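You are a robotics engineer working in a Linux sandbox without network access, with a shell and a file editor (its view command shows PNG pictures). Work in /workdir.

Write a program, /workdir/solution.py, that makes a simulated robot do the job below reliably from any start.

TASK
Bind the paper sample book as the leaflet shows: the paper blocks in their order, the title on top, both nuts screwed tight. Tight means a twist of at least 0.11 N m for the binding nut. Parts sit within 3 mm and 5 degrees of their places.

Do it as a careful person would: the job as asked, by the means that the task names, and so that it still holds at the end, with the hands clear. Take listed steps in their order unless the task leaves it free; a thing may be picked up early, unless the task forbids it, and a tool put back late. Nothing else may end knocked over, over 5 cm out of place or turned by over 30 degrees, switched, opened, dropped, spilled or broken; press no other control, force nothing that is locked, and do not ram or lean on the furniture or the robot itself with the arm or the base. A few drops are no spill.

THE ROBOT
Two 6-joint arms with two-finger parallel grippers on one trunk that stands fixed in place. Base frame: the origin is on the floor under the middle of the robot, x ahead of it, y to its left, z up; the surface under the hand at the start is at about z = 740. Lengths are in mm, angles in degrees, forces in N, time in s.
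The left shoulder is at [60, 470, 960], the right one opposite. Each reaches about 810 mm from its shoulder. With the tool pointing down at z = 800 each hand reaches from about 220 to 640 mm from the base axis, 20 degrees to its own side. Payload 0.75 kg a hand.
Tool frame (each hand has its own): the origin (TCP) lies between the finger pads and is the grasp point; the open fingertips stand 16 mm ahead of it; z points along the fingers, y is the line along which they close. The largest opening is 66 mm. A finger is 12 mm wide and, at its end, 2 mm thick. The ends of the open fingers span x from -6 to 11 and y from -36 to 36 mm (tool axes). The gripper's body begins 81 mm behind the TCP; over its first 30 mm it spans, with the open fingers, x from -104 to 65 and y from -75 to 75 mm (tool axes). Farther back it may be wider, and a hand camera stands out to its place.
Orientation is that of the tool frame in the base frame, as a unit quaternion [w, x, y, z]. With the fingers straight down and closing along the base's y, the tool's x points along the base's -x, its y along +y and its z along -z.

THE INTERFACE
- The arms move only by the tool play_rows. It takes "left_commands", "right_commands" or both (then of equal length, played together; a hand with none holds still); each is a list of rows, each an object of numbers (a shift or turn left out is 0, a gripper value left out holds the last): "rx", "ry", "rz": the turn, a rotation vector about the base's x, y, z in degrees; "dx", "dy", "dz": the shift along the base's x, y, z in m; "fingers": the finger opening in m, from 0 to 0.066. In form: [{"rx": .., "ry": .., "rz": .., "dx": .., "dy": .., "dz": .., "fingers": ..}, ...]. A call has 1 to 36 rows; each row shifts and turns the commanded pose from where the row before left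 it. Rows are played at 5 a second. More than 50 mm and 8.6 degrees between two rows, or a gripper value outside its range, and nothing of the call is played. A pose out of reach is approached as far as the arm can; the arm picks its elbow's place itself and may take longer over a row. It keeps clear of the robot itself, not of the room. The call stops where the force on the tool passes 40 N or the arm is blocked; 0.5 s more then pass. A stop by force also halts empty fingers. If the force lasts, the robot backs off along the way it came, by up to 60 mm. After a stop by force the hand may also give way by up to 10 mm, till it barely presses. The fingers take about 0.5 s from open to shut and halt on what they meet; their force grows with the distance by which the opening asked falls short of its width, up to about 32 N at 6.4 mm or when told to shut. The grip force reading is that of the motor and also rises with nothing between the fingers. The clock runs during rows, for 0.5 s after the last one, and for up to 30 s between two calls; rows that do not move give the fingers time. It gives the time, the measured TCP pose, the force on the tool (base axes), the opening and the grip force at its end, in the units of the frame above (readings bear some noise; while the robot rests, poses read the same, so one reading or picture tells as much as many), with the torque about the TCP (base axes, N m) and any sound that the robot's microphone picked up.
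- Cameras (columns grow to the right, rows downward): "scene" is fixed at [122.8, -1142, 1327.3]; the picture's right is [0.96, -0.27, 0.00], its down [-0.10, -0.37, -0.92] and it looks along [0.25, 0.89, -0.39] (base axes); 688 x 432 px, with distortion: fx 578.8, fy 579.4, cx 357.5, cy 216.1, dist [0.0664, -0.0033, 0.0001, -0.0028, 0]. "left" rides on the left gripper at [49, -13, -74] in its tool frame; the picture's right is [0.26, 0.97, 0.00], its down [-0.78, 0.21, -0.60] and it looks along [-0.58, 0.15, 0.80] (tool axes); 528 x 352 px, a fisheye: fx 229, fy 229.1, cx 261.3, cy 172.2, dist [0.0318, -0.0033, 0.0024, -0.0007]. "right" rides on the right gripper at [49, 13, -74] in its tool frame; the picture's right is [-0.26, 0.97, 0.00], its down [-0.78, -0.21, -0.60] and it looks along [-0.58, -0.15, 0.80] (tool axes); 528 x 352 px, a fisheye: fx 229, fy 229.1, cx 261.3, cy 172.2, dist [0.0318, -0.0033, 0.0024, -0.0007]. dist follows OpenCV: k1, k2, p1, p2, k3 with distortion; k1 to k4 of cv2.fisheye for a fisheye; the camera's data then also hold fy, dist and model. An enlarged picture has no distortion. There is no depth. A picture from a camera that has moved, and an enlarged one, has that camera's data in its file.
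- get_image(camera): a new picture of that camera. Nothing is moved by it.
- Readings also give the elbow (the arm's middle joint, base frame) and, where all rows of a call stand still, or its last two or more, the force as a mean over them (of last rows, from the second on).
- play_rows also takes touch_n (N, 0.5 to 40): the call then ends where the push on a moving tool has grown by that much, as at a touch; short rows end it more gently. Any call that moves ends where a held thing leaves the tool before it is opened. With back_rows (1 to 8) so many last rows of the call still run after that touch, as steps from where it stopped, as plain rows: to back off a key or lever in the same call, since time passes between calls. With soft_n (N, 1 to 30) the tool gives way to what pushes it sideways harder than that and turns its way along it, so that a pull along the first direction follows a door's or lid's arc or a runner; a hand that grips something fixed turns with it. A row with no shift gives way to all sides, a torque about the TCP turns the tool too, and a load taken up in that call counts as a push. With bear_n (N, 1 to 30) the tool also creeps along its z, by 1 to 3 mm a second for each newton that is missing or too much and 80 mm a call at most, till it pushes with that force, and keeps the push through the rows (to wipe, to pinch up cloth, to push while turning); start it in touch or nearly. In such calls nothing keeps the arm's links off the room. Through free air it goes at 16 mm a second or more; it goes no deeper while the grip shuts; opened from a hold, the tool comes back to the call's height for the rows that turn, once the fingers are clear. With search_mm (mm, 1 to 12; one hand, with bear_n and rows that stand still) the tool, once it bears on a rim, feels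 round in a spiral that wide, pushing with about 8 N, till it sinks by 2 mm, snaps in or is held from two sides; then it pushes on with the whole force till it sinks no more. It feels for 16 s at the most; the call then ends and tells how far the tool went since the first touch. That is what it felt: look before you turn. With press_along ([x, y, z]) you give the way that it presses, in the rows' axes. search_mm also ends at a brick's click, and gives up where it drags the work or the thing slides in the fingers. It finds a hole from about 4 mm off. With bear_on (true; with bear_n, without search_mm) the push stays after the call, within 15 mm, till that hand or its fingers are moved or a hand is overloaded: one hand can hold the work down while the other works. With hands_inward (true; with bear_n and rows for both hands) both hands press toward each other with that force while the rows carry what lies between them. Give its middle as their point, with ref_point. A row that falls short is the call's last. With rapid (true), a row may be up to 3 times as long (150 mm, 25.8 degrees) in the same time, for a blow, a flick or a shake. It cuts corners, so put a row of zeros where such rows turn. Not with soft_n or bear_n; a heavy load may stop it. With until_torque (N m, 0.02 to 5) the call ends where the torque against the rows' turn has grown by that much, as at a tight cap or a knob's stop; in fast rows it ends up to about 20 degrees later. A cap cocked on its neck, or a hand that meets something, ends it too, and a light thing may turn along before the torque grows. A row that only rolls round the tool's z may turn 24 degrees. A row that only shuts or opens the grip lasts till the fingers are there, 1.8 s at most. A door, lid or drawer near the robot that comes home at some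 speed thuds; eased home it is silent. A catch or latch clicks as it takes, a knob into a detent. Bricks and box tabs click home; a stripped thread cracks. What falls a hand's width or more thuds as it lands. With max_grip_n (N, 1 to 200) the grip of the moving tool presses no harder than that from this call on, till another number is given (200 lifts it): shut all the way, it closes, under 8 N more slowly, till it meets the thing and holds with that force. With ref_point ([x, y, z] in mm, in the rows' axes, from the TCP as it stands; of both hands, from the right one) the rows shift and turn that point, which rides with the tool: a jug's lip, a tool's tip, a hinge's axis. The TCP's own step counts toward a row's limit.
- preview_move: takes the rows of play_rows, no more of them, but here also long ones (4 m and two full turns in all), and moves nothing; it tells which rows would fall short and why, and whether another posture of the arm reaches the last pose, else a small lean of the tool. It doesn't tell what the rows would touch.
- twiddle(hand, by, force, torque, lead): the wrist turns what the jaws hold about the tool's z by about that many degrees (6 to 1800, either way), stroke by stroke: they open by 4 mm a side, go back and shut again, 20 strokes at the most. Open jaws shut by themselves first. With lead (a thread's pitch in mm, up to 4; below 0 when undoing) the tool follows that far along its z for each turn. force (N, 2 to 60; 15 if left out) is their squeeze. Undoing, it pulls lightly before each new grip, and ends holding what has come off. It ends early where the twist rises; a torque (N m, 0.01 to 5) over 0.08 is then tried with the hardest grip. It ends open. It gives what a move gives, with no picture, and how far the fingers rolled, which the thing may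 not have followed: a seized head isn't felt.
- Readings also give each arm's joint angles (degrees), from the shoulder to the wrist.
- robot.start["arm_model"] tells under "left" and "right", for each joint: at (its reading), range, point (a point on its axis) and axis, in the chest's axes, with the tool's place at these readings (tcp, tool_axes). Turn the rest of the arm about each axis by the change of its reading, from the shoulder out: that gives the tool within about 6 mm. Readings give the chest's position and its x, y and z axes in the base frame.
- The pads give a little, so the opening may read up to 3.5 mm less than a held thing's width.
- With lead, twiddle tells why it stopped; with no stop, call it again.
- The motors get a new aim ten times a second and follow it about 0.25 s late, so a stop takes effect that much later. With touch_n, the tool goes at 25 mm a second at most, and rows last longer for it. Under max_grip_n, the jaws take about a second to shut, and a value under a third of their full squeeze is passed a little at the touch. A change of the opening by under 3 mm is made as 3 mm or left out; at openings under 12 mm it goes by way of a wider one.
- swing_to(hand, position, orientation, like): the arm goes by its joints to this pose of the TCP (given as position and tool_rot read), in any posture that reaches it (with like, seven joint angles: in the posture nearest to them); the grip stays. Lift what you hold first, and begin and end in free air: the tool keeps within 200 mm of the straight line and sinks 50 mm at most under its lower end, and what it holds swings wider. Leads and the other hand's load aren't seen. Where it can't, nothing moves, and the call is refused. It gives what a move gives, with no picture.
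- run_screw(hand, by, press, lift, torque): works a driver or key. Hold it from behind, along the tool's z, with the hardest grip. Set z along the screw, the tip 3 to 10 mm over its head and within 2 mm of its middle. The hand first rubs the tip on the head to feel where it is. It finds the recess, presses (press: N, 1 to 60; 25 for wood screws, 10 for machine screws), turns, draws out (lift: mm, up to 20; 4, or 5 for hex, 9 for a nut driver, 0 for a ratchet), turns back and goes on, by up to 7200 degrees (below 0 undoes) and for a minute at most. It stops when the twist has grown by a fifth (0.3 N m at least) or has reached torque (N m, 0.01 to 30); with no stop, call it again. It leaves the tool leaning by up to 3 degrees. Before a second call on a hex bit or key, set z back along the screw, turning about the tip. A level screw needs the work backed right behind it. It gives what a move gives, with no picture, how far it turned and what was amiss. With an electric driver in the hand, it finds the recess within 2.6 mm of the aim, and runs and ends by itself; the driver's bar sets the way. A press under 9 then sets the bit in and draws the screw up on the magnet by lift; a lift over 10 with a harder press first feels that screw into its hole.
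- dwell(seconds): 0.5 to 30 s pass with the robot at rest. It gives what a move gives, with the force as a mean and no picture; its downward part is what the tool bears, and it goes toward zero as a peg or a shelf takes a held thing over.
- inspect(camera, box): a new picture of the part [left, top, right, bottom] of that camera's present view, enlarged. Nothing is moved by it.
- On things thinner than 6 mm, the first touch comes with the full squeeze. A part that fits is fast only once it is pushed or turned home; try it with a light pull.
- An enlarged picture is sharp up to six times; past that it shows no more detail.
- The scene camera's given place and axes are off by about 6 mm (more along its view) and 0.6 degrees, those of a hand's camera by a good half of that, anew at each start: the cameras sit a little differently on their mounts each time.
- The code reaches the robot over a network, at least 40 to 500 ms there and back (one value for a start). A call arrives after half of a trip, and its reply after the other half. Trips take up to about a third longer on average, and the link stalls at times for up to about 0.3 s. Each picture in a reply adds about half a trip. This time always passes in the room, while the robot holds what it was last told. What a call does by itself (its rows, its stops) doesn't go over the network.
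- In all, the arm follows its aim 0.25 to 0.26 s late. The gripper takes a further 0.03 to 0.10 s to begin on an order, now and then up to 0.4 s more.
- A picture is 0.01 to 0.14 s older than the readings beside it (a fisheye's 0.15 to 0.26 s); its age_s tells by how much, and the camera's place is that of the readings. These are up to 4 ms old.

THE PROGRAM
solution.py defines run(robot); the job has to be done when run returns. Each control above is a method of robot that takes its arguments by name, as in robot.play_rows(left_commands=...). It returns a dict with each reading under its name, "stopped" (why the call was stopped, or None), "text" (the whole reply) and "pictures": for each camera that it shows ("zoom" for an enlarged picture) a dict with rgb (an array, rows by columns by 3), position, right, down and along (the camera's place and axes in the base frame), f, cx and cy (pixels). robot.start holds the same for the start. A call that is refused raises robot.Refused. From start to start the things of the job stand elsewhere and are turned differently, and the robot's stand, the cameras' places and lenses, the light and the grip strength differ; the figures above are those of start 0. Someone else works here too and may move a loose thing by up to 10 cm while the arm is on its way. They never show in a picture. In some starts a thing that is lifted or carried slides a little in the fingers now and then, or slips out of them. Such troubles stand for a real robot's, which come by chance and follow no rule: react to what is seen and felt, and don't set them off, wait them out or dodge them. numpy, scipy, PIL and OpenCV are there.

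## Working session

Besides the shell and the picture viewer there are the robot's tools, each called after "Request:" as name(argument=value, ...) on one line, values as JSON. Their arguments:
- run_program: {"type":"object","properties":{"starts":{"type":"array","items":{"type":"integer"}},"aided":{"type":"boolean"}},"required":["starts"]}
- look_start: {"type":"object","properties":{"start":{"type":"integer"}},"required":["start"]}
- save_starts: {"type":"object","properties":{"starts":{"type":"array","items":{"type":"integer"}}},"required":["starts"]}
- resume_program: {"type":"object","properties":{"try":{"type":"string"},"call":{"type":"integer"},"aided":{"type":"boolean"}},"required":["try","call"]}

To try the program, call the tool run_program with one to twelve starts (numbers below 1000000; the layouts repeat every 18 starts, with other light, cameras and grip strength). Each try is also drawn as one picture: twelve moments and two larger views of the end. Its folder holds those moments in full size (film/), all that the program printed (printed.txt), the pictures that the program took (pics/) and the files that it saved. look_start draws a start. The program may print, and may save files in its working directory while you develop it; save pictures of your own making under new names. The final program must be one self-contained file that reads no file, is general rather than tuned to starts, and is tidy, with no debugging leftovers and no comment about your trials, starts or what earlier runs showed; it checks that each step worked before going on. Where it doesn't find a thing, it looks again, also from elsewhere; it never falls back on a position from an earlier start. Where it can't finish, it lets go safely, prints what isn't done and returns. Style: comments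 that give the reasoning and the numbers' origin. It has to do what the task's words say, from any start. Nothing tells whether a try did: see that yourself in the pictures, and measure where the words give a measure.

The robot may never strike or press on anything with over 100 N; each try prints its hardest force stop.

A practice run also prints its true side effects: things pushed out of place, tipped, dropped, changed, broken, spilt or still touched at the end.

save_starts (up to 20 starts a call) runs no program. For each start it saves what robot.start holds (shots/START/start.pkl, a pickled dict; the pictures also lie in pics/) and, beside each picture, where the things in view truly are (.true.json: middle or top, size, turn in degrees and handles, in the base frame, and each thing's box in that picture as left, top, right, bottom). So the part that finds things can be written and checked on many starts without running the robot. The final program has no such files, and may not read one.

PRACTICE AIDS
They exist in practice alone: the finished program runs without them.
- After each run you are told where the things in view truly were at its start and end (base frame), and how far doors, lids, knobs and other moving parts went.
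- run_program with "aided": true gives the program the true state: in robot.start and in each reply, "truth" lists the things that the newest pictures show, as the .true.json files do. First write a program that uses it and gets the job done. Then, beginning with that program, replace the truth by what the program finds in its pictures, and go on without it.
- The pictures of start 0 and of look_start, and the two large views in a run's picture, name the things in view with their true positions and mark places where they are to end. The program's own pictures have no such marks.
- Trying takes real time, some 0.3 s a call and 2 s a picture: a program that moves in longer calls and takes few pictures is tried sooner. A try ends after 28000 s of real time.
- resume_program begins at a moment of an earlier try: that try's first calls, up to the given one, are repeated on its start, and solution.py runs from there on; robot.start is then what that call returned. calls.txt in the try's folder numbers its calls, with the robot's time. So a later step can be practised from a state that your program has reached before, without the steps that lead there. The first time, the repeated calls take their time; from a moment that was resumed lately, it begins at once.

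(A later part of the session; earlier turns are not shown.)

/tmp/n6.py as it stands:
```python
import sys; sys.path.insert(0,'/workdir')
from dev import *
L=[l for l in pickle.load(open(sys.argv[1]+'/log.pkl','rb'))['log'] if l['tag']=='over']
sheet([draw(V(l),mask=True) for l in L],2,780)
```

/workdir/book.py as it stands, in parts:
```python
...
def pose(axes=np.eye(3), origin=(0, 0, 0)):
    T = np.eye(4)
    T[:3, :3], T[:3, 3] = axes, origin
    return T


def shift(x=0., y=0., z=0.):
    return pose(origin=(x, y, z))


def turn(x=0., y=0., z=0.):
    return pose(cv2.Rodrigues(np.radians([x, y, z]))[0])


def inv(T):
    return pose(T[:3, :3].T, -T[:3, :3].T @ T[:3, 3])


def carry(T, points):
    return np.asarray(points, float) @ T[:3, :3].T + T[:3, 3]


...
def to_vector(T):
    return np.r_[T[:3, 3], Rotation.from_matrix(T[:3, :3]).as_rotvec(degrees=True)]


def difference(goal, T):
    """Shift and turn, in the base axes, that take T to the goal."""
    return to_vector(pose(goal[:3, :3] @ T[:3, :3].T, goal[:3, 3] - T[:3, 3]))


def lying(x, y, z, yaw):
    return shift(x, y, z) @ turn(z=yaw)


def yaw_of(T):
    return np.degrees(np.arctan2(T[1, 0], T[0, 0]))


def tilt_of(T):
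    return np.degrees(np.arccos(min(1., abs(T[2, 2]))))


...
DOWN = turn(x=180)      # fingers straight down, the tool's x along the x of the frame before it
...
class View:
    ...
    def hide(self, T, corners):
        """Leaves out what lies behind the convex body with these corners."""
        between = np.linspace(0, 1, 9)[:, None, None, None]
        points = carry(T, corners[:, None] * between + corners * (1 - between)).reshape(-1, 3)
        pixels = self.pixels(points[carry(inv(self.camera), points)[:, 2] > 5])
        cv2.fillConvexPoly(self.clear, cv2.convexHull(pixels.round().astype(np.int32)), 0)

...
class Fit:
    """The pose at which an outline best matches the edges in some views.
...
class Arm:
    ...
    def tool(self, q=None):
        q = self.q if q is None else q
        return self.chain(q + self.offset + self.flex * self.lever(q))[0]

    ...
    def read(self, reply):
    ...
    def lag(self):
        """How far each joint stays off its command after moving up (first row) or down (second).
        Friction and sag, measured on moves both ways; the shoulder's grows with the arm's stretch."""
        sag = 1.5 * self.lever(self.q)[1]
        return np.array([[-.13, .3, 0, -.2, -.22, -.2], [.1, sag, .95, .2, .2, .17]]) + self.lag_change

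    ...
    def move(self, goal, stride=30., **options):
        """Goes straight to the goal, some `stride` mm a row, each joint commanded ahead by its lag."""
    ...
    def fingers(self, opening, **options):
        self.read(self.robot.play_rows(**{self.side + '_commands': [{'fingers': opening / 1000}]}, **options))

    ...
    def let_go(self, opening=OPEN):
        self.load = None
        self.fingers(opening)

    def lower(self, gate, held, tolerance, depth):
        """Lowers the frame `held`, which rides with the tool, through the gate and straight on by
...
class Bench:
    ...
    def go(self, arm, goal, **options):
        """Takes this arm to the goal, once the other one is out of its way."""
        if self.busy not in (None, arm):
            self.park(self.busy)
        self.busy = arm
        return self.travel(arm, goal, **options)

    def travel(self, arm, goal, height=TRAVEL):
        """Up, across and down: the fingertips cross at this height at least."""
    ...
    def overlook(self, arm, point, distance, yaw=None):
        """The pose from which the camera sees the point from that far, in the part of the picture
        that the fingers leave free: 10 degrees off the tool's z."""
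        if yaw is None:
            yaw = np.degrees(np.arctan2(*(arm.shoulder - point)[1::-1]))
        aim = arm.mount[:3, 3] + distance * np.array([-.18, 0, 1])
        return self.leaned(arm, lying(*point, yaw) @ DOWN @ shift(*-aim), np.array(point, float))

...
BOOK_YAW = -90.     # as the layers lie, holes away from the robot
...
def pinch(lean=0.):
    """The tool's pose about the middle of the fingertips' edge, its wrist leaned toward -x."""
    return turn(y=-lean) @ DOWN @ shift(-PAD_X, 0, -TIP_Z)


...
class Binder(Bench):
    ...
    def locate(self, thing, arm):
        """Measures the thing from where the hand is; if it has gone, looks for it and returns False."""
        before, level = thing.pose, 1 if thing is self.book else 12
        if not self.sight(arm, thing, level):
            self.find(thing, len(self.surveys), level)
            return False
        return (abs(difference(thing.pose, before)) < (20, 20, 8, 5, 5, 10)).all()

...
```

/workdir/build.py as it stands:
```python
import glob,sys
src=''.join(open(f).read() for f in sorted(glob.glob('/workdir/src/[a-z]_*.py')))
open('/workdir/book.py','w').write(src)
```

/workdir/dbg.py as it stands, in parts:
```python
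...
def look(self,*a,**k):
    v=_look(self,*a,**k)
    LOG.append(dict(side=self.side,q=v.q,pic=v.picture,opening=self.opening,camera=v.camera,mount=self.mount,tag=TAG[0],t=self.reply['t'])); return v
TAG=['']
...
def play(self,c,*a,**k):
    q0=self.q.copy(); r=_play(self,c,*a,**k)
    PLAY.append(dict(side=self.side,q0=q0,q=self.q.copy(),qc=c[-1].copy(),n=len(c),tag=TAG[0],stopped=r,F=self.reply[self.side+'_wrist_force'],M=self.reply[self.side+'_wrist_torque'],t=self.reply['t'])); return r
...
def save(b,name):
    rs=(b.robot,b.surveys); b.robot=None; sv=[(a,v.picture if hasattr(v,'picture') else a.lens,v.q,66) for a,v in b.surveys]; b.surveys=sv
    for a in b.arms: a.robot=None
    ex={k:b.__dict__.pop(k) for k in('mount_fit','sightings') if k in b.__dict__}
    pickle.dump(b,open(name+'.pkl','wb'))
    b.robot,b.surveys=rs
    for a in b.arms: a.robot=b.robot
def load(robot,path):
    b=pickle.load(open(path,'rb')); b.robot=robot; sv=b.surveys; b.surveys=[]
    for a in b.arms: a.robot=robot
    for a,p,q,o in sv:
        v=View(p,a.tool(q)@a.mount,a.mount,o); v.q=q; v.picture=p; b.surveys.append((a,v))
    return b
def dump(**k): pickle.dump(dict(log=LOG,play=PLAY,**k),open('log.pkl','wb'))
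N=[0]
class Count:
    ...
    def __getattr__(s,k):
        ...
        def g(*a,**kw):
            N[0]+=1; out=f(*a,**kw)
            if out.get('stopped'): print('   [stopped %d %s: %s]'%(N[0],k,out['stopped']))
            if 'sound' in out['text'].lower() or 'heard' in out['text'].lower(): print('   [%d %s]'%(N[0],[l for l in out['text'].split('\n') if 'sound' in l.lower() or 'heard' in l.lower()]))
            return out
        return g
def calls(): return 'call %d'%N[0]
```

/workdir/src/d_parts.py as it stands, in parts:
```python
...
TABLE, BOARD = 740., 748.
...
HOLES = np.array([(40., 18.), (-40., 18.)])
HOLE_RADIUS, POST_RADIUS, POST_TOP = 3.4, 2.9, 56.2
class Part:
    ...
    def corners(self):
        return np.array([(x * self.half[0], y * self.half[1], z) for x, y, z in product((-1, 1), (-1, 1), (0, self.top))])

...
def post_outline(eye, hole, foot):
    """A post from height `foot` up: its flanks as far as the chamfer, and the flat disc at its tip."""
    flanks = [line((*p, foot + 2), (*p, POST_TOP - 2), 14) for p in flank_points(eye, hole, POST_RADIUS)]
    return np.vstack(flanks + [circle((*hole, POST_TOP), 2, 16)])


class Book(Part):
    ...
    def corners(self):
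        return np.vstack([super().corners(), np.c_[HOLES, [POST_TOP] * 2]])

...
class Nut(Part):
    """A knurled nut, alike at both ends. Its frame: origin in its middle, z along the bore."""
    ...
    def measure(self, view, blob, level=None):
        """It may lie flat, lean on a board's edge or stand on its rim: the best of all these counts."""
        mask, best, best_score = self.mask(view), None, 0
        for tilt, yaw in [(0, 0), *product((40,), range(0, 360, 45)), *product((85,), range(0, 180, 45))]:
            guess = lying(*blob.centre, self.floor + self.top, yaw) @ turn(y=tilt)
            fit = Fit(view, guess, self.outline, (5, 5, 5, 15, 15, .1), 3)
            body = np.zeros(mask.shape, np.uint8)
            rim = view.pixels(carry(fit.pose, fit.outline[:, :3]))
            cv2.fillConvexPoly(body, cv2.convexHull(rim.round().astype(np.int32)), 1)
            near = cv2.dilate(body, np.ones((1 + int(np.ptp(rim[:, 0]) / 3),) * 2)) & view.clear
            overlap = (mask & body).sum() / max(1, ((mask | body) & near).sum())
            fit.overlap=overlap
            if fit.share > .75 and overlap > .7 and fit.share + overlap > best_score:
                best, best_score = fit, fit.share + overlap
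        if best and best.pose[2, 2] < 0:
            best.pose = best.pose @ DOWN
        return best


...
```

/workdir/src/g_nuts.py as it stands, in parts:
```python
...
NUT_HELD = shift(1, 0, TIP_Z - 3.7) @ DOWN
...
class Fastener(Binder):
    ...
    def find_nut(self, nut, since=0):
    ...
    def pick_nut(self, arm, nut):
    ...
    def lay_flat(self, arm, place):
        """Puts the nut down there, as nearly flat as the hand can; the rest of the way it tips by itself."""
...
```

View /workdir/view/a.png

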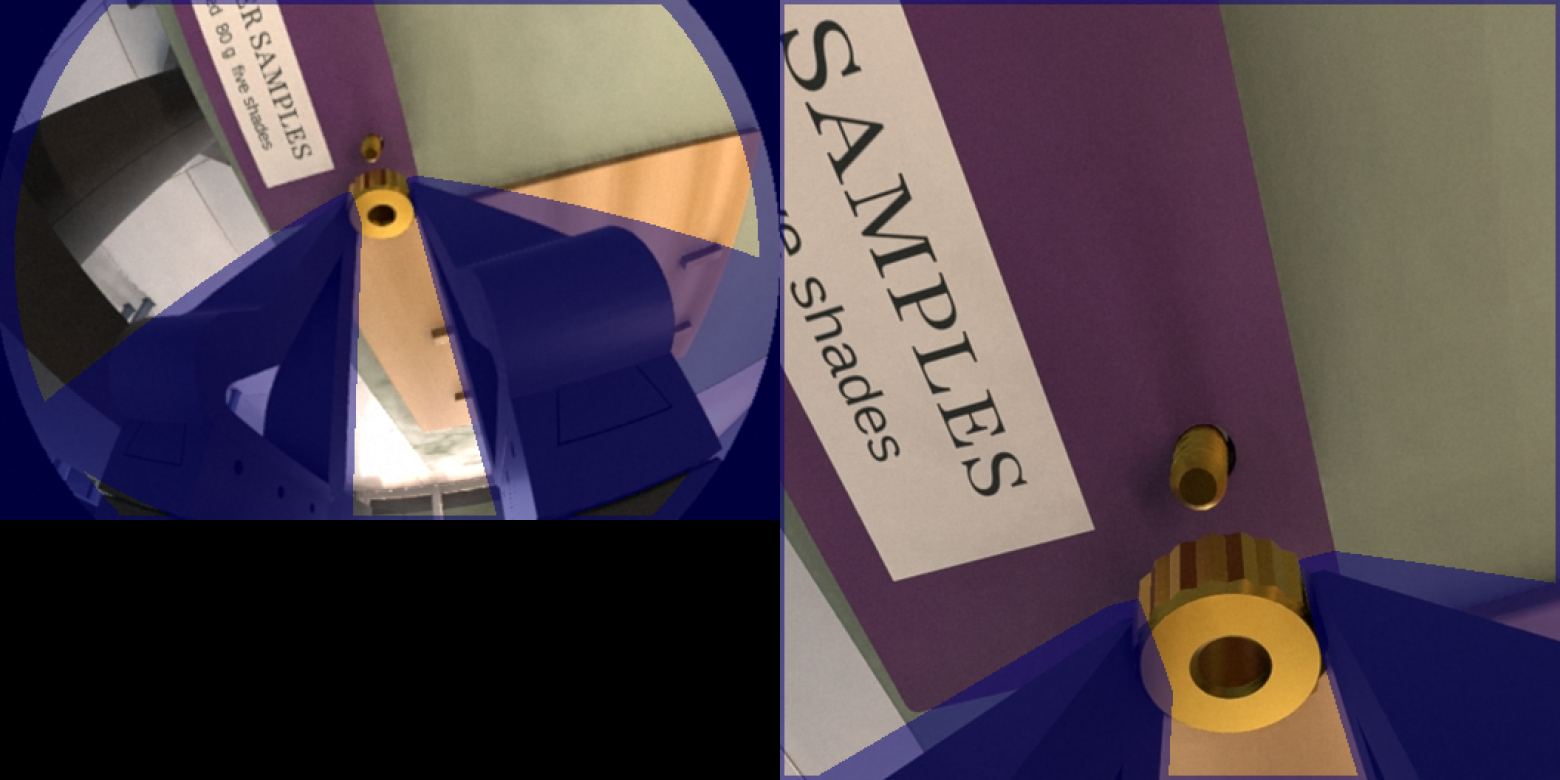

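```bash
cd /workdir; python - <<'E'
p='/workdir/src/d_parts.py'; s=open(p).read()
s=s.replace("""        if best and best.pose[2, 2] < 0:
            best.pose = best.pose @ DOWN
""","""        if best and tilt_of(best.pose) < 18:        # nothing here props it up so little
            best.pose = shift(*best.pose[:3, 3])
        elif best and best.pose[2, 2] < 0:
            best.pose = best.pose @ DOWN
""")
open(p,'w').write(s)
p='/workdir/src/g_nuts.py'; s=open(p).read()
s+='''
    def aim_nut(self, arm, hole):
        """Holds the nut beside its post, so that one picture shows both. Returns where the post's tip is."""
        book, nut = self.book, arm.load
        tip = lying(*carry(book.pose, (*hole, POST_TOP)), yaw_of(book.pose) + 90 - 90 * arm.sign)
        self.go(arm, tip @ shift(-17, 0, 11) @ inv(NUT_HELD), height=TABLE + POST_TOP + 6)
        view = arm.look(np.vstack([carry(arm.tool() @ arm.held, nut.corners()),
                                   carry(tip, [(x, y, -10) for x, y in product((-25, 25), repeat=2)])]), at_load=True)
        expected = arm.tool() @ arm.held
        fit = Fit(view, expected, nut.outline, (3, 1, 3, 3, 8, .1), 2.5)
        arm.held = inv(arm.tool()) @ fit.pose
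        print('  held', arm.held[:3, 3], arm.held[:3, 2], 'share %.2f' % fit.share)
        view.hide(fit.pose, nut.corners())
        rough = Fit(view, book.pose, book.outline, (5, 5, 2, .5, .5, 4), 4)
        post = Fit(view, rough.pose @ shift(*hole), lambda eye: post_outline(eye, (0, 0), book.top), (1, 1, .3, .2, .2, .1), 1.2)
        print('  rough', to_vector(inv(book.pose) @ rough.pose), '%.2f' % rough.share, 'post', to_vector(inv(rough.pose @ shift(*hole)) @ post.pose), '%.2f' % post.share)
        book.pose = post.pose @ shift(*-hole)
        return carry(post.pose, (0, 0, POST_TOP))
'''
open(p,'w').write(s)
E
python build.py
cat > solution.py <<'E'
import sys,traceback; sys.path.insert(0,'/workdir')
from dbg import *
def run(robot):
  try:
    robot=Count(robot); N[0]=400
    b=load(robot,'/workdir/runs/023_start1/front.pkl'); b.__class__=Fastener
    for a in b.arms: a.read(robot.start)
    TAG[0]='nut'
    nut=Nut(); nut.pose=lying(594,-119,753,0); a=b.arms[1]
    b.find_nut(nut)
    print(b.pick_nut(a,nut),a.opening)
    b.lay_flat(a,(435,-232,BOARD))
    b.find_nut(nut)
    print(b.pick_nut(a,nut),a.opening)
    book=b.book; hole=HOLES[0]
    a.move(shift(z=20)@a.tool(),8)
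    TAG[0]='over'
    tip=b.aim_nut(a,hole)
    b.nut=nut; b.tip=tip; save(b,'over'); print(calls())
    held=shift(*carry(a.held,(0,0,-5)))@DOWN
    gate=lying(*tip,yaw_of(a.tool()@held))
    a.move(shift(z=7)@gate@inv(held),10)
    d=a.lower(gate,held,.5,5); print('depth',d,' '.join('%.1f/%.1f/%.1f/%.1f'%t for t in a.trace))
    save(b,'on'); print(calls())
    def shot(): a.look(carry(gate,[(x,y,-10) for x,y in product((-25,25),repeat=2)]),at_load=True)
    shot()
    for k in range(2):
        r=a.read(robot.twiddle(hand=a.side,by=360,lead=1)); print(r['text']); print(difference(a.tool()@held,gate)); shot()
  except Exception: traceback.print_exc(file=sys.stdout)
  finally: dump()
E
```

```text
(no output)
```

Request:
resume_program(try="023_start1", call=400)

```text
start 1: the program ran to its end; ended at 746 s after 59 calls; force stops 0; side effects: none; picture: runs/026_start1/film.png
truly, at the start (base frame, mm): back cover middle [487.0, 40.0, 768.0], turned -125.0 degrees; blue paper block middle [482.0, -239.0, 760.0], turned -90.0 degrees; green paper block middle [401.0, 361.0, 760.0], turned -92.0 degrees; yellow paper block middle [591.0, 355.0, 760.0], turned -95.0 degrees; pink paper block middle [387.0, -240.0, 760.0], turned -90.0 degrees; white paper block middle [496.0, 358.0, 760.0], turned -92.0 degrees; front cover middle [577.0, -238.0, 757.0], turned -92.0 degrees; binding nut middle [463.0, 214.0, 750.0], turned 179.0 degrees; binding nut middle [594.0, -119.0, 753.0], turned 71.0 degrees; cover board middle [472.0, -229.0, 748.0], turned -89.0 degrees; paper board middle [485.0, 348.0, 748.0], turned -92.0 degrees
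truly, at the end (base frame, mm): back cover middle [374.0, -12.0, 768.0], turned -87.0 degrees; blue paper block middle [373.0, -11.0, 747.0], turned -87.0 degrees; green paper block middle [374.0, -11.0, 755.0], turned -87.0 degrees; yellow paper block middle [373.0, -11.0, 763.0], turned -87.0 degrees; pink paper block middle [374.0, -11.0, 771.0], turned -87.0 degrees; white paper block middle [373.0, -11.0, 779.0], turned -87.0 degrees; front cover middle [373.0, -11.0, 784.0], turned -87.0 degrees; binding nut middle [463.0, 214.0, 750.0], turned 179.0 degrees; binding nut middle [394.0, -51.0, 795.0], turned -145.0 degrees; cover board middle [476.0, -234.0, 748.0], turned -89.0 degrees; paper board middle [485.0, 348.0, 748.0], turned -92.0 degrees
0
True 18.9
  lay tilt 1 lean 20
  nut [ 437.5  -232.6   752.07] [0. 0. 1.] moved [-1.22 -0.95  1.23]
  nut miss [ 0.33  0.32  0.9   0.13 -0.17  0.16] lean 0
True 18.9
  held [ 0.68 -0.13  9.91] [-0.01  0.01 -1.  ] share 1.00
  rough [-0.28  1.04  0.19  0.06  0.02 -0.24] 1.00 post [ 0.14 -0.37  0.04  0.02  0.01 -0.  ] 1.00
call 436
depth 4.674384713062182 6.2/1.7/-4.5/1.4 6.1/1.2/-4.6/0.1 6.0/1.1/-4.6/0.0 6.0/1.1/-4.6/-0.5 5.9/1.0/-4.7/-1.0 5.8/0.9/-4.6/0.2 5.7/0.9/-4.6/-0.6 5.6/0.9/-4.7/-0.5 5.5/0.5/-4.8/0.4 5.4/0.4/-2.3/0.4 3.6/0.4/-1.6/0.9 3.4/0.4/0.7/0.9 -0.5/0.7/-0.7/1.2 -1.5/0.5/0.7/1.8 -1.9/0.2/2.7/5.0 -4.5/0.5/2.8/6.1 -4.6/0.2/5.2/11.5 -4.7/0.3/9.1/13.9
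call 454
t: 719.4
left_position: [270.0, 387.9, 952.8]
left_tool_rot: [-0.016, 0.004, 0.999, -0.035]
left_wrist_force: [0.0, -0.6, 0.5]
left_mean force: [0.02, -0.14, 0.07]
left_wrist_torque: [-0.03, -0.01, -0.02]
left_grip_width: 65.9
left_gripper_force: 0.1
left_joint angles: [17.5, -21.1, 0.0, 132.5, 4.6, 69.3, 15.4]
left_elbow: [10.0, 485.9, 1261.1]
right_position: [378.5, -60.0, 809.2]
right_tool_rot: [0.021, 0.735, 0.677, -0.032]
right_wrist_force: [1.2, 2.7, -0.9]
right_mean force: [2.34, 2.71, -0.83]
right_wrist_torque: [0.01, -0.04, 0.03]
right_grip_width: 51.1
right_gripper_force: 0.1
right_joint angles: [52.8, 46.0, 0.0, 67.0, -1.8, 70.9, 148.0]
right_elbow: [215.0, -265.1, 1126.1]
chest position: [0.0, -0.0, 960.1]
chest axes: [[1.0, 0.0, 0.0], [0.0, 1.0, 0.0], [0.0, 0.0, 1.0]]
fingers rolled: 360.0
strokes: 3
[-0.4  -5.42 -2.12 -2.19  1.22 -6.35]
   [stopped 458 twiddle: the grip shut on nothing]
t: 746.2
left_position: [270.0, 388.1, 953.1]
left_tool_rot: [-0.016, 0.004, 0.999, -0.035]
left_wrist_force: [-0.2, -0.1, -0.1]
left_mean force: [-0.06, -0.03, 0.06]
left_wrist_torque: [0.01, -0.02, 0.04]
left_grip_width: 65.9
left_gripper_force: 0.2
left_joint angles: [17.5, -21.1, 0.0, 132.5, 4.6, 69.3, 15.4]
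left_elbow: [10.0, 485.9, 1261.1]
right_position: [379.3, -59.8, 807.9]
right_tool_rot: [-0.014, -0.194, 0.98, -0.031]
right_wrist_force: [-0.9, -0.6, 0.3]
right_mean force: [-0.71, -1.06, 0.32]
right_wrist_torque: [-0.03, -0.05, 0.02]
right_grip_width: 0.0
right_gripper_force: 19.4
right_joint angles: [52.7, 45.9, 0.0, 67.4, -1.6, 70.4, 30.8]
right_elbow: [216.2, -266.0, 1126.0]
chest position: [0.0, -0.0, 960.1]
chest axes: [[1.0, 0.0, 0.0], [0.0, 1.0, 0.0], [0.0, 0.0, 1.0]]
fingers rolled: 105.0
strokes: 2
stopped: the grip shut on nothing
[ -0.11  -6.27  -3.27   0.02   2.45 110.69]
```

```bash
cd /workdir; sed -i 's/,2,780)/,4,400)/; s/mask=True/mask=False/' /tmp/n6.py; OMP_NUM_THREADS=1 timeout 200 python /tmp/n6.py runs/026_start1; tail -25 runs/026_start1/calls.txt
```

```text
435 660.2 s play_rows
436 660.3 s inspect
437 661.8 s play_rows
438 662.8 s play_rows
439 663.8 s play_rows
440 664.7 s play_rows
441 665.7 s play_rows
442 666.7 s play_rows
443 667.6 s play_rows
444 668.6 s play_rows
445 669.6 s play_rows
446 670.6 s play_rows
447 671.5 s play_rows
448 672.5 s play_rows
449 673.5 s play_rows
450 674.4 s play_rows
451 675.4 s play_rows
452 676.4 s play_rows
453 677.4 s play_rows
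454 678.4 s play_rows
455 678.4 s inspect
456 719.4 s twiddle
457 719.5 s inspect
458 746.2 s twiddle
459 746.3 s inspect
```

View /workdir/view/a.png

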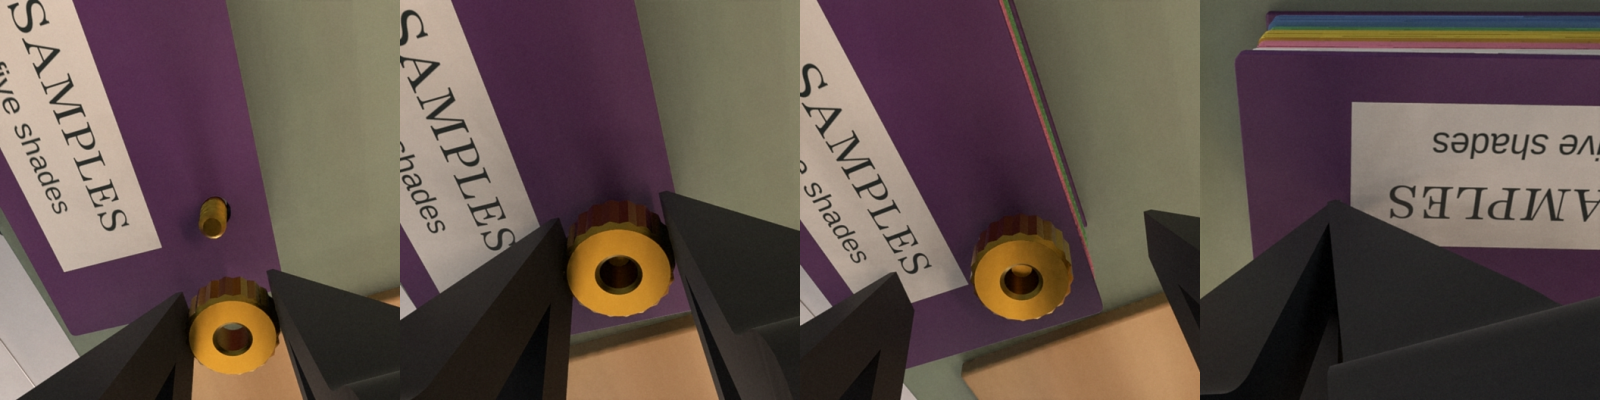

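```bash
cd /workdir; head -8 runs/026_start1/printed.txt
cat > solution.py <<'E'
import sys,traceback; sys.path.insert(0,'/workdir')
from dbg import *
def run(robot):
  try:
    robot=Count(robot); N[0]=454
    b=load(robot,'/workdir/runs/026_start1/on.pkl')
    for a in b.arms: a.read(robot.start)
    a=b.arms[1]; nut=b.nut; TAG[0]='over'
    def W(): return 'F %s M %s op %.1f'%(np.array(a.reply[a.side+'_wrist_force']),np.array(a.reply[a.side+'_wrist_torque']),a.opening)
    def roll(to,step=23,**k):
        c=a.command.copy(); n=int(np.ceil(abs(to-c[5])/step))
        return a.play([np.r_[c[:5],v] for v in np.linspace(c[5],to,n+1)[1:]],**k)
    a.play([a.q-a.lag().mean(0)]); print('relaxed',W(),a.tool()[:3,3])
    nut.pose=a.tool()@a.held
    a.load=None
    for k in range(9):
        q0=a.q.copy(); p0=a.tool()[:3,3]
        roll(168); print(k,'rolled',a.q-q0,'lag %.2f'%(a.q-a.command)[5],a.tool()[:3,3]-p0,W())
        a.fingers(34); roll(-168)
        v=a.look(carry(nut.pose,nut.corners()*3.5*(1,1,.2)))
        f=Fit(v,shift(*nut.pose[:3,3]),nut.outline,(4,4,2,1,1,.1),4); nut.pose=f.pose
        print('   nut',f.pose[:3,3],'%.2f'%f.share,'in tool',carry(inv(a.tool()),f.pose[:3,3]))
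        if k==4: save(b,'mid'); print(calls())
        goal=lying(*f.pose[:3,3],yaw_of(a.tool()))@shift(z=.8)@inv(NUT_HELD)
        a.move(goal); print('   miss',difference(goal,a.tool())[:3])
        a.fingers(0); a.play([a.q-a.lag().mean(0)])
    a.fingers(34); a.move(shift(z=40)@a.tool())
  except Exception: traceback.print_exc(file=sys.stdout)
  finally: dump()
E
```

```text
  nut [ 598.58 -112.84  752.73] [0. 0. 1.] moved [-1.29 -0.45  0.6 ]
  nut miss [-0.1  -0.73  0.16 -0.11 -0.15 -0.3 ] lean 20
True 18.9
  lay tilt 1 lean 20
  nut [ 437.5  -232.6   752.07] [0. 0. 1.] moved [-1.22 -0.95  1.23]
  nut miss [ 0.33  0.32  0.9   0.13 -0.17  0.16] lean 0
True 18.9
  held [ 0.68 -0.13  9.91] [-0.01  0.01 -1.  ] share 1.00
```

Request:
resume_program(try="026_start1", call=454)

```text
start 1: the program ran to its end; ended at 783 s after 66 calls; force stops 0; side effects: none; picture: runs/027_start1/film.png
truly, at the start (base frame, mm): back cover middle [487.0, 40.0, 768.0], turned -125.0 degrees; blue paper block middle [482.0, -239.0, 760.0], turned -90.0 degrees; green paper block middle [401.0, 361.0, 760.0], turned -92.0 degrees; yellow paper block middle [591.0, 355.0, 760.0], turned -95.0 degrees; pink paper block middle [387.0, -240.0, 760.0], turned -90.0 degrees; white paper block middle [496.0, 358.0, 760.0], turned -92.0 degrees; front cover middle [577.0, -238.0, 757.0], turned -92.0 degrees; binding nut middle [463.0, 214.0, 750.0], turned 179.0 degrees; binding nut middle [594.0, -119.0, 753.0], turned 71.0 degrees; cover board middle [472.0, -229.0, 748.0], turned -89.0 degrees; paper board middle [485.0, 348.0, 748.0], turned -92.0 degrees
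truly, at the end (base frame, mm): back cover middle [407.0, -86.0, 768.0], turned 102.0 degrees; blue paper block middle [407.0, -85.0, 747.0], turned 102.0 degrees; green paper block middle [406.0, -86.0, 755.0], turned 102.0 degrees; yellow paper block middle [407.0, -85.0, 763.0], turned 102.0 degrees; pink paper block middle [406.0, -86.0, 771.0], turned 102.0 degrees; white paper block middle [406.0, -86.0, 779.0], turned 102.0 degrees; front cover middle [406.0, -86.0, 784.0], turned 102.0 degrees; binding nut middle [380.0, -50.0, 791.0], turned 130.0 degrees; cover board middle [466.0, -281.0, 748.0], turned -83.0 degrees; paper board middle [485.0, 348.0, 748.0], turned -92.0 degrees; sample book leaflet middle [808.0, 101.0, 873.0], turned -94.0 degrees
relaxed F [-2.3 -2.2  1.4] M [0.07 0.03 0.  ] op 18.9 [379.64 -45.1  806.96]
0 rolled [ 0.02 -0.    0.04  0.08 -0.16 25.83] lag -0.20 [-0.2   0.55 -0.16] F [1.9 2.  0.3] M [-0.06  0.17  0.01] op 18.9
   nut [381.07 -44.63 796.24] 0.97 in tool [ 0.65 -1.43 10.62]
   miss [ 0.57 -0.19  1.03]
1 rolled [ -0.09   0.01  -0.05  -0.11   0.05 335.38] lag -0.28 [ 1.02 -0.67  0.17] F [-0.2 -0.8  0.1] M [ 0.03 -0.04  0.01] op 18.9
   nut [382.13 -45.46 795.17] 1.00 in tool [ 0.54 -0.22 13.77]
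   miss [-0.37  0.05 -0.12]
2 rolled [  0.03  -0.06   0.27  -0.04  -0.45 336.32] lag -0.21 [ 0.    0.25 -0.75] F [1.1 1.8 1.2] M [-0.12  0.06  0.02] op 18.9
   nut [383.03 -45.89 794.66] 1.00 in tool [ 0.21 -1.79 13.26]
   miss [-0.75  0.3  -0.11]
3 rolled [ -0.03  -0.01   0.08  -0.1   -0.44 335.54] lag 0.09 [ 1.22  0.49 -0.26] F [ 1.8  1.6 -1.5] M [-0.02  0.16  0.01] op 18.9
   nut [385.08 -46.14 793.76] 0.99 in tool [ 0.36 -0.44 13.77]
   miss [ 0.83 -0.77  2.23]
4 rolled [  0.    -0.05   0.31   0.01  -0.3  335.96] lag 0.10 [-0.36 -0.44 -1.02] F [-1.1 -0.3 -2. ] M [ 0.12 -0.12  0.03] op 18.9
   nut [384.11 -46.99 792.75] 1.00 in tool [ 0.03 -1.72 11.66]
call 487
   miss [0.79 0.27 2.87]
5 rolled [  0.09  -0.01   0.16  -0.09  -0.24 334.8 ] lag -0.29 [-0.42  0.28 -0.69] F [0.7 0.7 0.5] M [-0.04  0.    0.02] op 18.9
   nut [383.78 -46.21 792.05] 1.00 in tool [ 2.2  -2.52 11.54]
   miss [-0.25  0.84  0.85]
6 rolled [  0.04  -0.01   0.21  -0.01  -0.35 335.4 ] lag 0.02 [-0.18  0.26 -0.87] F [-0.4  0.3  0.9] M [-0.01  0.07  0.04] op 18.9
   nut [384.21 -45.8  790.89] 0.99 in tool [ 1.12 -1.5  13.18]
   miss [-0.12  0.56  1.7 ]
7 rolled [  0.13   0.03   0.05  -0.1   -0.28 334.8 ] lag -0.62 [-0.28  1.02 -0.48] F [ 0.4  0.4 -0.5] M [-0.01  0.08  0.09] op 18.9
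   nut [384.73 -45.66 790.49] 0.99 in tool [ 0.79 -2.24 12.17]
   miss [ 0.76 -0.91 -0.37]
8 rolled [  0.01  -0.03   0.09  -0.19  -0.32 335.39] lag -0.41 [ 0.91  0.21 -0.1 ] F [ 2.1  1.9 -0.5] M [-0.08  0.05  0.05] op 18.9
   nut [384.92 -45.72 790.1 ] 0.99 in tool [ 0.42 -0.39 14.13]
   miss [-0.28 -1.12 -0.85]
```

```bash
cd /workdir
cat > solution.py <<'E'
import sys,traceback; sys.path.insert(0,'/workdir')
from dbg import *
def run(robot):
  try:
    robot=Count(robot); N[0]=487
    b=load(robot,'/workdir/runs/027_start1/mid.pkl')
    for a in b.arms: a.read(robot.start)
    a=b.arms[1]; nut=b.nut; TAG[0]='over'
    def W(): return 'F %s M %s op %.1f'%(np.array(a.reply[a.side+'_wrist_force']),np.array(a.reply[a.side+'_wrist_torque']),a.opening)
    def roll(to,step=23,**k):
        c=a.command.copy(); n=int(np.ceil(abs(to-c[5])/step))
        return a.play([np.r_[c[:5],v] for v in np.linspace(c[5],to,n+1)[1:]],**k)
    def grab():
        goal=lying(*nut.pose[:3,3],yaw_of(a.tool()))@shift(z=1)@inv(NUT_HELD)
        a.move(goal); a.fingers(0); a.play([a.q-a.lag().mean(0)])
    def see():
        v=a.look(carry(nut.pose,nut.corners()*3.5*(1,1,.2)))
        f=Fit(v,shift(*nut.pose[:3,3]),nut.outline,(4,4,2,1,1,.1),4); nut.pose=f.pose
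        print('   nut',f.pose[:3,3],'%.2f'%f.share,'in tool',carry(inv(a.tool()),f.pose[:3,3]))
    for k in range(2):
        grab(); roll(168); a.fingers(34); roll(-168); see()
    grab(); save(b,'near'); print(calls())
    p0=a.tool()[:3,3]
    c=a.command.copy(); c[1]+=np.degrees(15/530); a.play([(c+a.command)/2,c],rest=2); print('press',a.tool()[:3,3]-p0,W())
    for k in range(26):
        roll(a.command[5]+12); print('%.0f lag %.2f'%(a.q[5],(a.q-a.command)[5]),(a.tool()[:3,3]-p0).round(1),a.reply['right_wrist_torque'][2],a.reply['right_wrist_force'][2])
        if k%5==0: see()
    a.play([a.q-a.lag().mean(0)])
    a.fingers(34); a.move(shift(z=40)@a.tool())
  except Exception: traceback.print_exc(file=sys.stdout)
  finally: dump()
E
```

```text
(no output)
```

Request:
resume_program(try="027_start1", call=487)

```text
start 1: the program ran to its end; ended at 789 s after 53 calls; force stops 0; side effects: none; picture: runs/028_start1/film.png
truly, at the start (base frame, mm): back cover middle [487.0, 40.0, 768.0], turned -125.0 degrees; blue paper block middle [482.0, -239.0, 760.0], turned -90.0 degrees; green paper block middle [401.0, 361.0, 760.0], turned -92.0 degrees; yellow paper block middle [591.0, 355.0, 760.0], turned -95.0 degrees; pink paper block middle [387.0, -240.0, 760.0], turned -90.0 degrees; white paper block middle [496.0, 358.0, 760.0], turned -92.0 degrees; front cover middle [577.0, -238.0, 757.0], turned -92.0 degrees; binding nut middle [463.0, 214.0, 750.0], turned 179.0 degrees; binding nut middle [594.0, -119.0, 753.0], turned 71.0 degrees; cover board middle [472.0, -229.0, 748.0], turned -89.0 degrees; paper board middle [485.0, 348.0, 748.0], turned -92.0 degrees
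truly, at the end (base frame, mm): back cover middle [424.0, -52.0, 768.0], turned 154.0 degrees; blue paper block middle [424.0, -52.0, 747.0], turned 154.0 degrees; green paper block middle [424.0, -52.0, 755.0], turned 154.0 degrees; yellow paper block middle [425.0, -52.0, 763.0], turned 154.0 degrees; pink paper block middle [424.0, -52.0, 771.0], turned 154.0 degrees; white paper block middle [425.0, -52.0, 779.0], turned 154.0 degrees; front cover middle [424.0, -53.0, 784.0], turned 154.0 degrees; binding nut middle [380.0, -50.0, 791.0], turned 131.0 degrees; cover board middle [474.0, -232.0, 748.0], turned -89.0 degrees; paper board middle [485.0, 348.0, 748.0], turned -92.0 degrees; sample book leaflet middle [808.0, 101.0, 873.0], turned -94.0 degrees
   nut [384.55 -47.02 792.01] 1.00 in tool [ 2.   -1.76 10.68]
   nut [384.37 -46.23 790.84] 1.00 in tool [ 0.25 -2.05 13.64]
call 504
press [ 0.17  0.06 -0.07] F [-1.7 -2.1 12.5] M [-0.07  0.03 -0.04] op 18.9
-155 lag 0.24 [ 0.2  0.5 -0.1] -0.03 11.7
   nut [385.63 -47.1  790.77] 0.99 in tool [ 0.58 -0.07 12.61]
-143 lag -0.24 [ 0.3  0.7 -0.2] 0.04 10.9
-131 lag -0.34 [ 0.3  0.9 -0.2] 0.04 10.7
-119 lag -0.24 [ 0.5  1.1 -0.4] 0.02 10.2
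-107 lag -0.36 [ 0.5  1.3 -0.5] 0.03 11.3
-95 lag -0.14 [ 0.6  1.4 -0.5] -0.02 10.0
   nut [385.7  -47.1  790.95] 1.00 in tool [ 0.68 -0.06 12.33]
-84 lag -0.55 [ 0.8  1.6 -0.6] 0.03 10.8
-71 lag -0.43 [ 0.9  1.6 -0.4] 0.03 10.5
-60 lag -0.55 [ 1.   1.7 -0.4] 0.02 9.7
-47 lag -0.32 [ 1.1  1.7 -0.4] 0.05 9.1
-35 lag -0.26 [ 1.2  1.7 -0.4] 0.02 10.3
   nut [385.09 -46.88 790.63] 1.01 in tool [ 0.61 -0.03 12.47]
-23 lag -0.41 [ 1.3  1.7 -0.5] 0.07 9.9
-12 lag -0.73 [ 1.5  1.7 -0.6] 0.04 10.8
1 lag -0.25 [ 1.6  1.7 -0.6] 0.01 10.3
13 lag -0.21 [ 1.7  1.7 -0.6] 0.01 10.4
25 lag -0.30 [ 1.8  1.6 -0.7] 0.04 10.8
   nut [384.81 -46.27 790.57] 1.00 in tool [ 0.67 -0.08 12.25]
37 lag -0.21 [ 1.9  1.7 -0.7] 0.04 11.5
49 lag -0.37 [ 1.9  1.7 -0.8] 0.06 10.9
60 lag -0.98 [ 1.9  1.7 -0.8] 0.11 11.3
72 lag -0.89 [ 1.8  1.6 -0.9] 0.13 7.4
85 lag -0.30 [ 1.7  1.6 -1.9] 0.05 9.0
   nut [385.42 -45.23 790.41] 1.01 in tool [ 0.59 -0.12 11.29]
97 lag -0.46 [ 1.5  1.5 -1.9] 0.0 8.0
108 lag -0.56 [ 1.5  1.4 -2. ] 0.07 7.9
121 lag -0.34 [ 1.4  1.4 -2. ] 0.04 10.0
132 lag -0.59 [ 1.3  1.4 -2.1] 0.07 7.8
145 lag -0.51 [ 1.1  1.4 -2.2] 0.1 8.9
   nut [385.79 -45.45 790.03] 1.00 in tool [ 0.44 -0.09 11.47]
```

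```bash
cd /workdir
cat > solution.py <<'E'
import sys,traceback; sys.path.insert(0,'/workdir')
from dbg import *
def run(robot):
  try:
    robot=Count(robot); N[0]=487
    b=load(robot,'/workdir/runs/027_start1/mid.pkl')
    for a in b.arms: a.read(robot.start)
    a=b.arms[1]; h=b.arms[0]; nut=b.nut; TAG[0]='x'; book=b.book
    def W(a=a): return 'F %s M %s op %.1f'%(np.array(a.reply[a.side+'_wrist_force']),np.array(a.reply[a.side+'_wrist_torque']),a.opening)
    def roll(to,step=23,**k):
        c=a.command.copy(); n=int(np.ceil(abs(to-c[5])/step))
        return a.play([np.r_[c[:5],v] for v in np.linspace(c[5],to,n+1)[1:]],**k)
    def grab():
        goal=lying(*nut.pose[:3,3],yaw_of(a.tool()))@shift(z=1)@inv(NUT_HELD)
        a.move(goal); print('  miss',difference(goal,a.tool())[:3]); a.fingers(0); a.play([a.q-a.lag().mean(0)])
    def see():
        v=a.look(carry(nut.pose,nut.corners()*3.5*(1,1,.2)))
        f=Fit(v,shift(*nut.pose[:3,3]),nut.outline,(4,4,2,1,1,.1),5); nut.pose=f.pose
        print('   nut',f.pose[:3,3],'%.2f'%f.share,'in tool',carry(inv(a.tool()),f.pose[:3,3]))
    a.move(shift(z=40)@a.tool())
    b.go(h,b.overlook(h,carry(book.pose,(0,0,20)),200,BOOK_YAW+90-90*h.sign)); print(b.locate(book,h),to_vector(book.pose))
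    spot=book.pose@shift(-52*h.sign,-8,book.top)@turn(z=90-90*h.sign)
    b.go(h,shift(z=30)@spot@pinch(40)); h.fingers(0)
    h.move(shift(z=12)@spot@pinch(40),8); h.move(shift(z=-6)@spot@pinch(40),5); print(difference(spot@pinch(40),h.tool()),W(h))
    top=lying(*nut.pose[:3,3],yaw_of(book.pose)+180)@shift(z=25)@inv(NUT_HELD)
    print(b.travel(a,top),difference(top,a.tool()),a.q)
    TAG[0]='over'; a.look(); h.look(); see()
    robot.get_image(camera='scene')
    roll(75); save(b,'held'); print(calls())
    for k in range(12):
        grab(); q0=a.q[5]; s=roll(170,8,until_torque=.12); print(k,s,'%.0f lag %.2f'%(a.q[5]-q0,(a.q-a.command)[5]),W(),'| holder',W(h))
        if s: break
        a.fingers(34); roll(75); see()
    save(b,'seat'); print(calls())
    for k in range(14):
        roll(a.command[5]+3); print('%.0f lag %.2f'%(a.q[5],(a.q-a.command)[5]),a.reply['right_wrist_torque'][2],end=' | ')
        if a.command[5]>168: break
    h.look()
    a.fingers(34); a.move(shift(z=40)@a.tool())
  except Exception: traceback.print_exc(file=sys.stdout)
  finally: dump()
E
```

```text
(no output)
```

Request:
resume_program(try="027_start1", call=487)

```text
start 1: the program ran to its end; ended at 841 s after 49 calls; force stops 0; side effects: none; picture: runs/029_start1/film.png
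truly, at the start (base frame, mm): back cover middle [487.0, 40.0, 768.0], turned -125.0 degrees; blue paper block middle [482.0, -239.0, 760.0], turned -90.0 degrees; green paper block middle [401.0, 361.0, 760.0], turned -92.0 degrees; yellow paper block middle [591.0, 355.0, 760.0], turned -95.0 degrees; pink paper block middle [387.0, -240.0, 760.0], turned -90.0 degrees; white paper block middle [496.0, 358.0, 760.0], turned -92.0 degrees; front cover middle [577.0, -238.0, 757.0], turned -92.0 degrees; binding nut middle [463.0, 214.0, 750.0], turned 179.0 degrees; binding nut middle [594.0, -119.0, 753.0], turned 71.0 degrees; cover board middle [472.0, -229.0, 748.0], turned -89.0 degrees; paper board middle [485.0, 348.0, 748.0], turned -92.0 degrees
truly, at the end (base frame, mm): back cover middle [423.0, -52.0, 768.0], turned 155.0 degrees; blue paper block middle [423.0, -52.0, 747.0], turned 155.0 degrees; green paper block middle [423.0, -53.0, 755.0], turned 155.0 degrees; yellow paper block middle [423.0, -52.0, 763.0], turned 155.0 degrees; pink paper block middle [423.0, -53.0, 771.0], turned 155.0 degrees; white paper block middle [423.0, -53.0, 779.0], turned 155.0 degrees; front cover middle [423.0, -53.0, 784.0], turned 155.0 degrees; binding nut middle [463.0, 214.0, 750.0], turned 179.0 degrees; binding nut middle [379.0, -52.0, 793.0], turned 20.0 degrees; paper board middle [485.0, 348.0, 748.0], turned -92.0 degrees; cover board middle [474.0, -232.0, 748.0], turned -89.0 degrees
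Traceback (most recent call last):
  File "solution.py", line 21, in run
    b.go(h,b.overlook(h,carry(book.pose,(0,0,20)),200,BOOK_YAW+90-90*h.sign)); print(b.locate(book,h),to_vector(book.pose))
                                                                                     ~~~~~~~~^^^^^^^^
  File "/workdir/book.py", line 885, in locate
    self.find(thing, len(self.surveys), level)
    ~~~~~~~~~^^^^^^^^^^^^^^^^^^^^^^^^^^^^^^^^^
  File "/workdir/book.py", line 810, in find
    part.pose = self.search(part, recognise, since)
                ~~~~~~~~~~~^^^^^^^^^^^^^^^^^^^^^^^^
  File "/workdir/book.py", line 802, in search
    raise Trouble(f'the {thing.name} is nowhere to be seen')
book.Trouble: the book is nowhere to be seen
```

```bash
cd /workdir
python - <<'E'
s=open('/workdir/dbg.py').read()
s=s.replace("""            if 'sound' in out['text'].lower() or 'heard' in out['text'].lower(): print('   [%d %s]'%(N[0],[l for l in out['text'].split('\\n') if 'sound' in l.lower() or 'heard' in l.lower()]))
""","""            ex=[l for l in out['text'].split('\\n') if k in('play_rows','dwell','swing_to') and not l.startswith(('t:','left_','right_','chest','stopped'))]
            if ex: print('   [%d %s]'%(N[0],ex))
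""")
open('/workdir/dbg.py','w').write(s)
s=open('/workdir/solution.py').read()
s=s.replace("N[0]=487","N[0]=454").replace("027_start1/mid","026_start1/on")
s=s.replace("    a.move(shift(z=40)@a.tool())\n    b.go","    a.play([a.q-a.lag().mean(0)]); nut.pose=shift(*(a.tool()@a.held)[:3,3]); a.let_go(34)\n    a.move(shift(z=40)@a.tool())\n    b.go")
s=s.replace("range(12)","range(24)").replace("roll(75)","roll(45)").replace("roll(170,8,","roll(165,8,")
open('/workdir/solution.py','w').write(s)
E
grep -n "ex=" dbg.py
```

```text
22:    ex={k:b.__dict__.pop(k) for k in('mount_fit','sightings') if k in b.__dict__}
41:            ex=[l for l in out['text'].split('\n') if k in('play_rows','dwell','swing_to') and not l.startswith(('t:','left_','right_','chest','stopped'))]
```

Request:
resume_program(try="026_start1", call=454)

```text
start 1: the program ran to its end; ended at 946 s after 187 calls; force stops 0; side effects: none; picture: runs/030_start1/film.png
truly, at the start (base frame, mm): back cover middle [487.0, 40.0, 768.0], turned -125.0 degrees; blue paper block middle [482.0, -239.0, 760.0], turned -90.0 degrees; green paper block middle [401.0, 361.0, 760.0], turned -92.0 degrees; yellow paper block middle [591.0, 355.0, 760.0], turned -95.0 degrees; pink paper block middle [387.0, -240.0, 760.0], turned -90.0 degrees; white paper block middle [496.0, 358.0, 760.0], turned -92.0 degrees; front cover middle [577.0, -238.0, 757.0], turned -92.0 degrees; binding nut middle [463.0, 214.0, 750.0], turned 179.0 degrees; binding nut middle [594.0, -119.0, 753.0], turned 71.0 degrees; cover board middle [472.0, -229.0, 748.0], turned -89.0 degrees; paper board middle [485.0, 348.0, 748.0], turned -92.0 degrees
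truly, at the end (base frame, mm): back cover middle [370.0, -13.0, 768.0], turned -94.0 degrees; front cover middle [370.0, -12.0, 784.0], turned -94.0 degrees; binding nut middle [463.0, 214.0, 750.0], turned 179.0 degrees; binding nut middle [385.0, -54.0, 791.0], turned 59.0 degrees; cover board middle [474.0, -231.0, 748.0], turned -89.0 degrees; paper board middle [485.0, 348.0, 748.0], turned -92.0 degrees; sample book leaflet middle [808.0, 101.0, 873.0], turned -94.0 degrees
F [-5.5  5.6 13.4] M [-0.04 -0.01  0.03] op 0.0
   [618 ["right joints allow a turn about the tool's z of: [10.0, -340.0]"]]
   [619 ["right joints allow a turn about the tool's z of: [130.0, -220.0]"]]
   nut [391.13 -46.73 789.49] 1.00 in tool [ 2.95 -1.52 12.06]
   [621 ["right joints allow a turn about the tool's z of: [130.0, -220.0]"]]
  miss [-0.74  0.38  1.94]
   [622 ["right joints allow a turn about the tool's z of: [130.0, -220.0]"]]
   [623 ["right joints allow a turn about the tool's z of: [120.0, -220.0]"]]
   [stopped 624 play_rows: stopped in row 3 (right hand): the torque grew by the amount asked; the commanded pose is now the measured one]
   [624 ["right joints allow a turn about the tool's z of: [110.0, -230.0]"]]
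21 stopped in row 3 (right hand): the torque grew by the amount asked; the commanded pose is now the measured one 11 lag 0.00 F [0.7 0.7 1.9] M [-0.13 -0.04 -0.04] op 18.9 | holder F [-5.5  5.6 13.4] M [-0.04 -0.01  0.03] op 0.0
call 624
   [625 ["right joints allow a turn about the tool's z of: [110.0, -230.0]"]]
60 lag -0.82 0.03 |    [626 ["right joints allow a turn about the tool's z of: [110.0, -230.0]"]]
63 lag -1.04 0.17 |    [627 ["right joints allow a turn about the tool's z of: [100.0, -240.0]"]]
66 lag -0.98 0.16 |    [628 ["right joints allow a turn about the tool's z of: [100.0, -240.0]"]]
69 lag -1.05 0.17 |    [629 ["right joints allow a turn about the tool's z of: [100.0, -240.0]"]]
71 lag -1.35 0.16 |    [630 ["right joints allow a turn about the tool's z of: [100.0, -250.0]"]]
75 lag -1.01 0.11 |    [631 ["right joints allow a turn about the tool's z of: [90.0, -250.0]"]]
78 lag -0.86 0.15 |    [632 ["right joints allow a turn about the tool's z of: [90.0, -250.0]"]]
81 lag -1.06 0.17 |    [633 ["right joints allow a turn about the tool's z of: [90.0, -260.0]"]]
84 lag -1.00 0.17 |    [634 ["right joints allow a turn about the tool's z of: [80.0, -260.0]"]]
87 lag -0.62 0.12 |    [635 ["right joints allow a turn about the tool's z of: [80.0, -260.0]"]]
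90 lag -0.34 0.07 |    [636 ["right joints allow a turn about the tool's z of: [80.0, -270.0]"]]
94 lag -0.02 -0.01 |    [637 ["right joints allow a turn about the tool's z of: [70.0, -270.0]"]]
96 lag -0.20 0.01 |    [638 ["right joints allow a turn about the tool's z of: [70.0, -270.0]"]]
98 lag -1.50 0.2 |    [640 ["right joints allow a turn about the tool's z of: [70.0, -270.0]"]]
   [641 ["right joints allow a turn about the tool's z of: [70.0, -270.0]"]]
```

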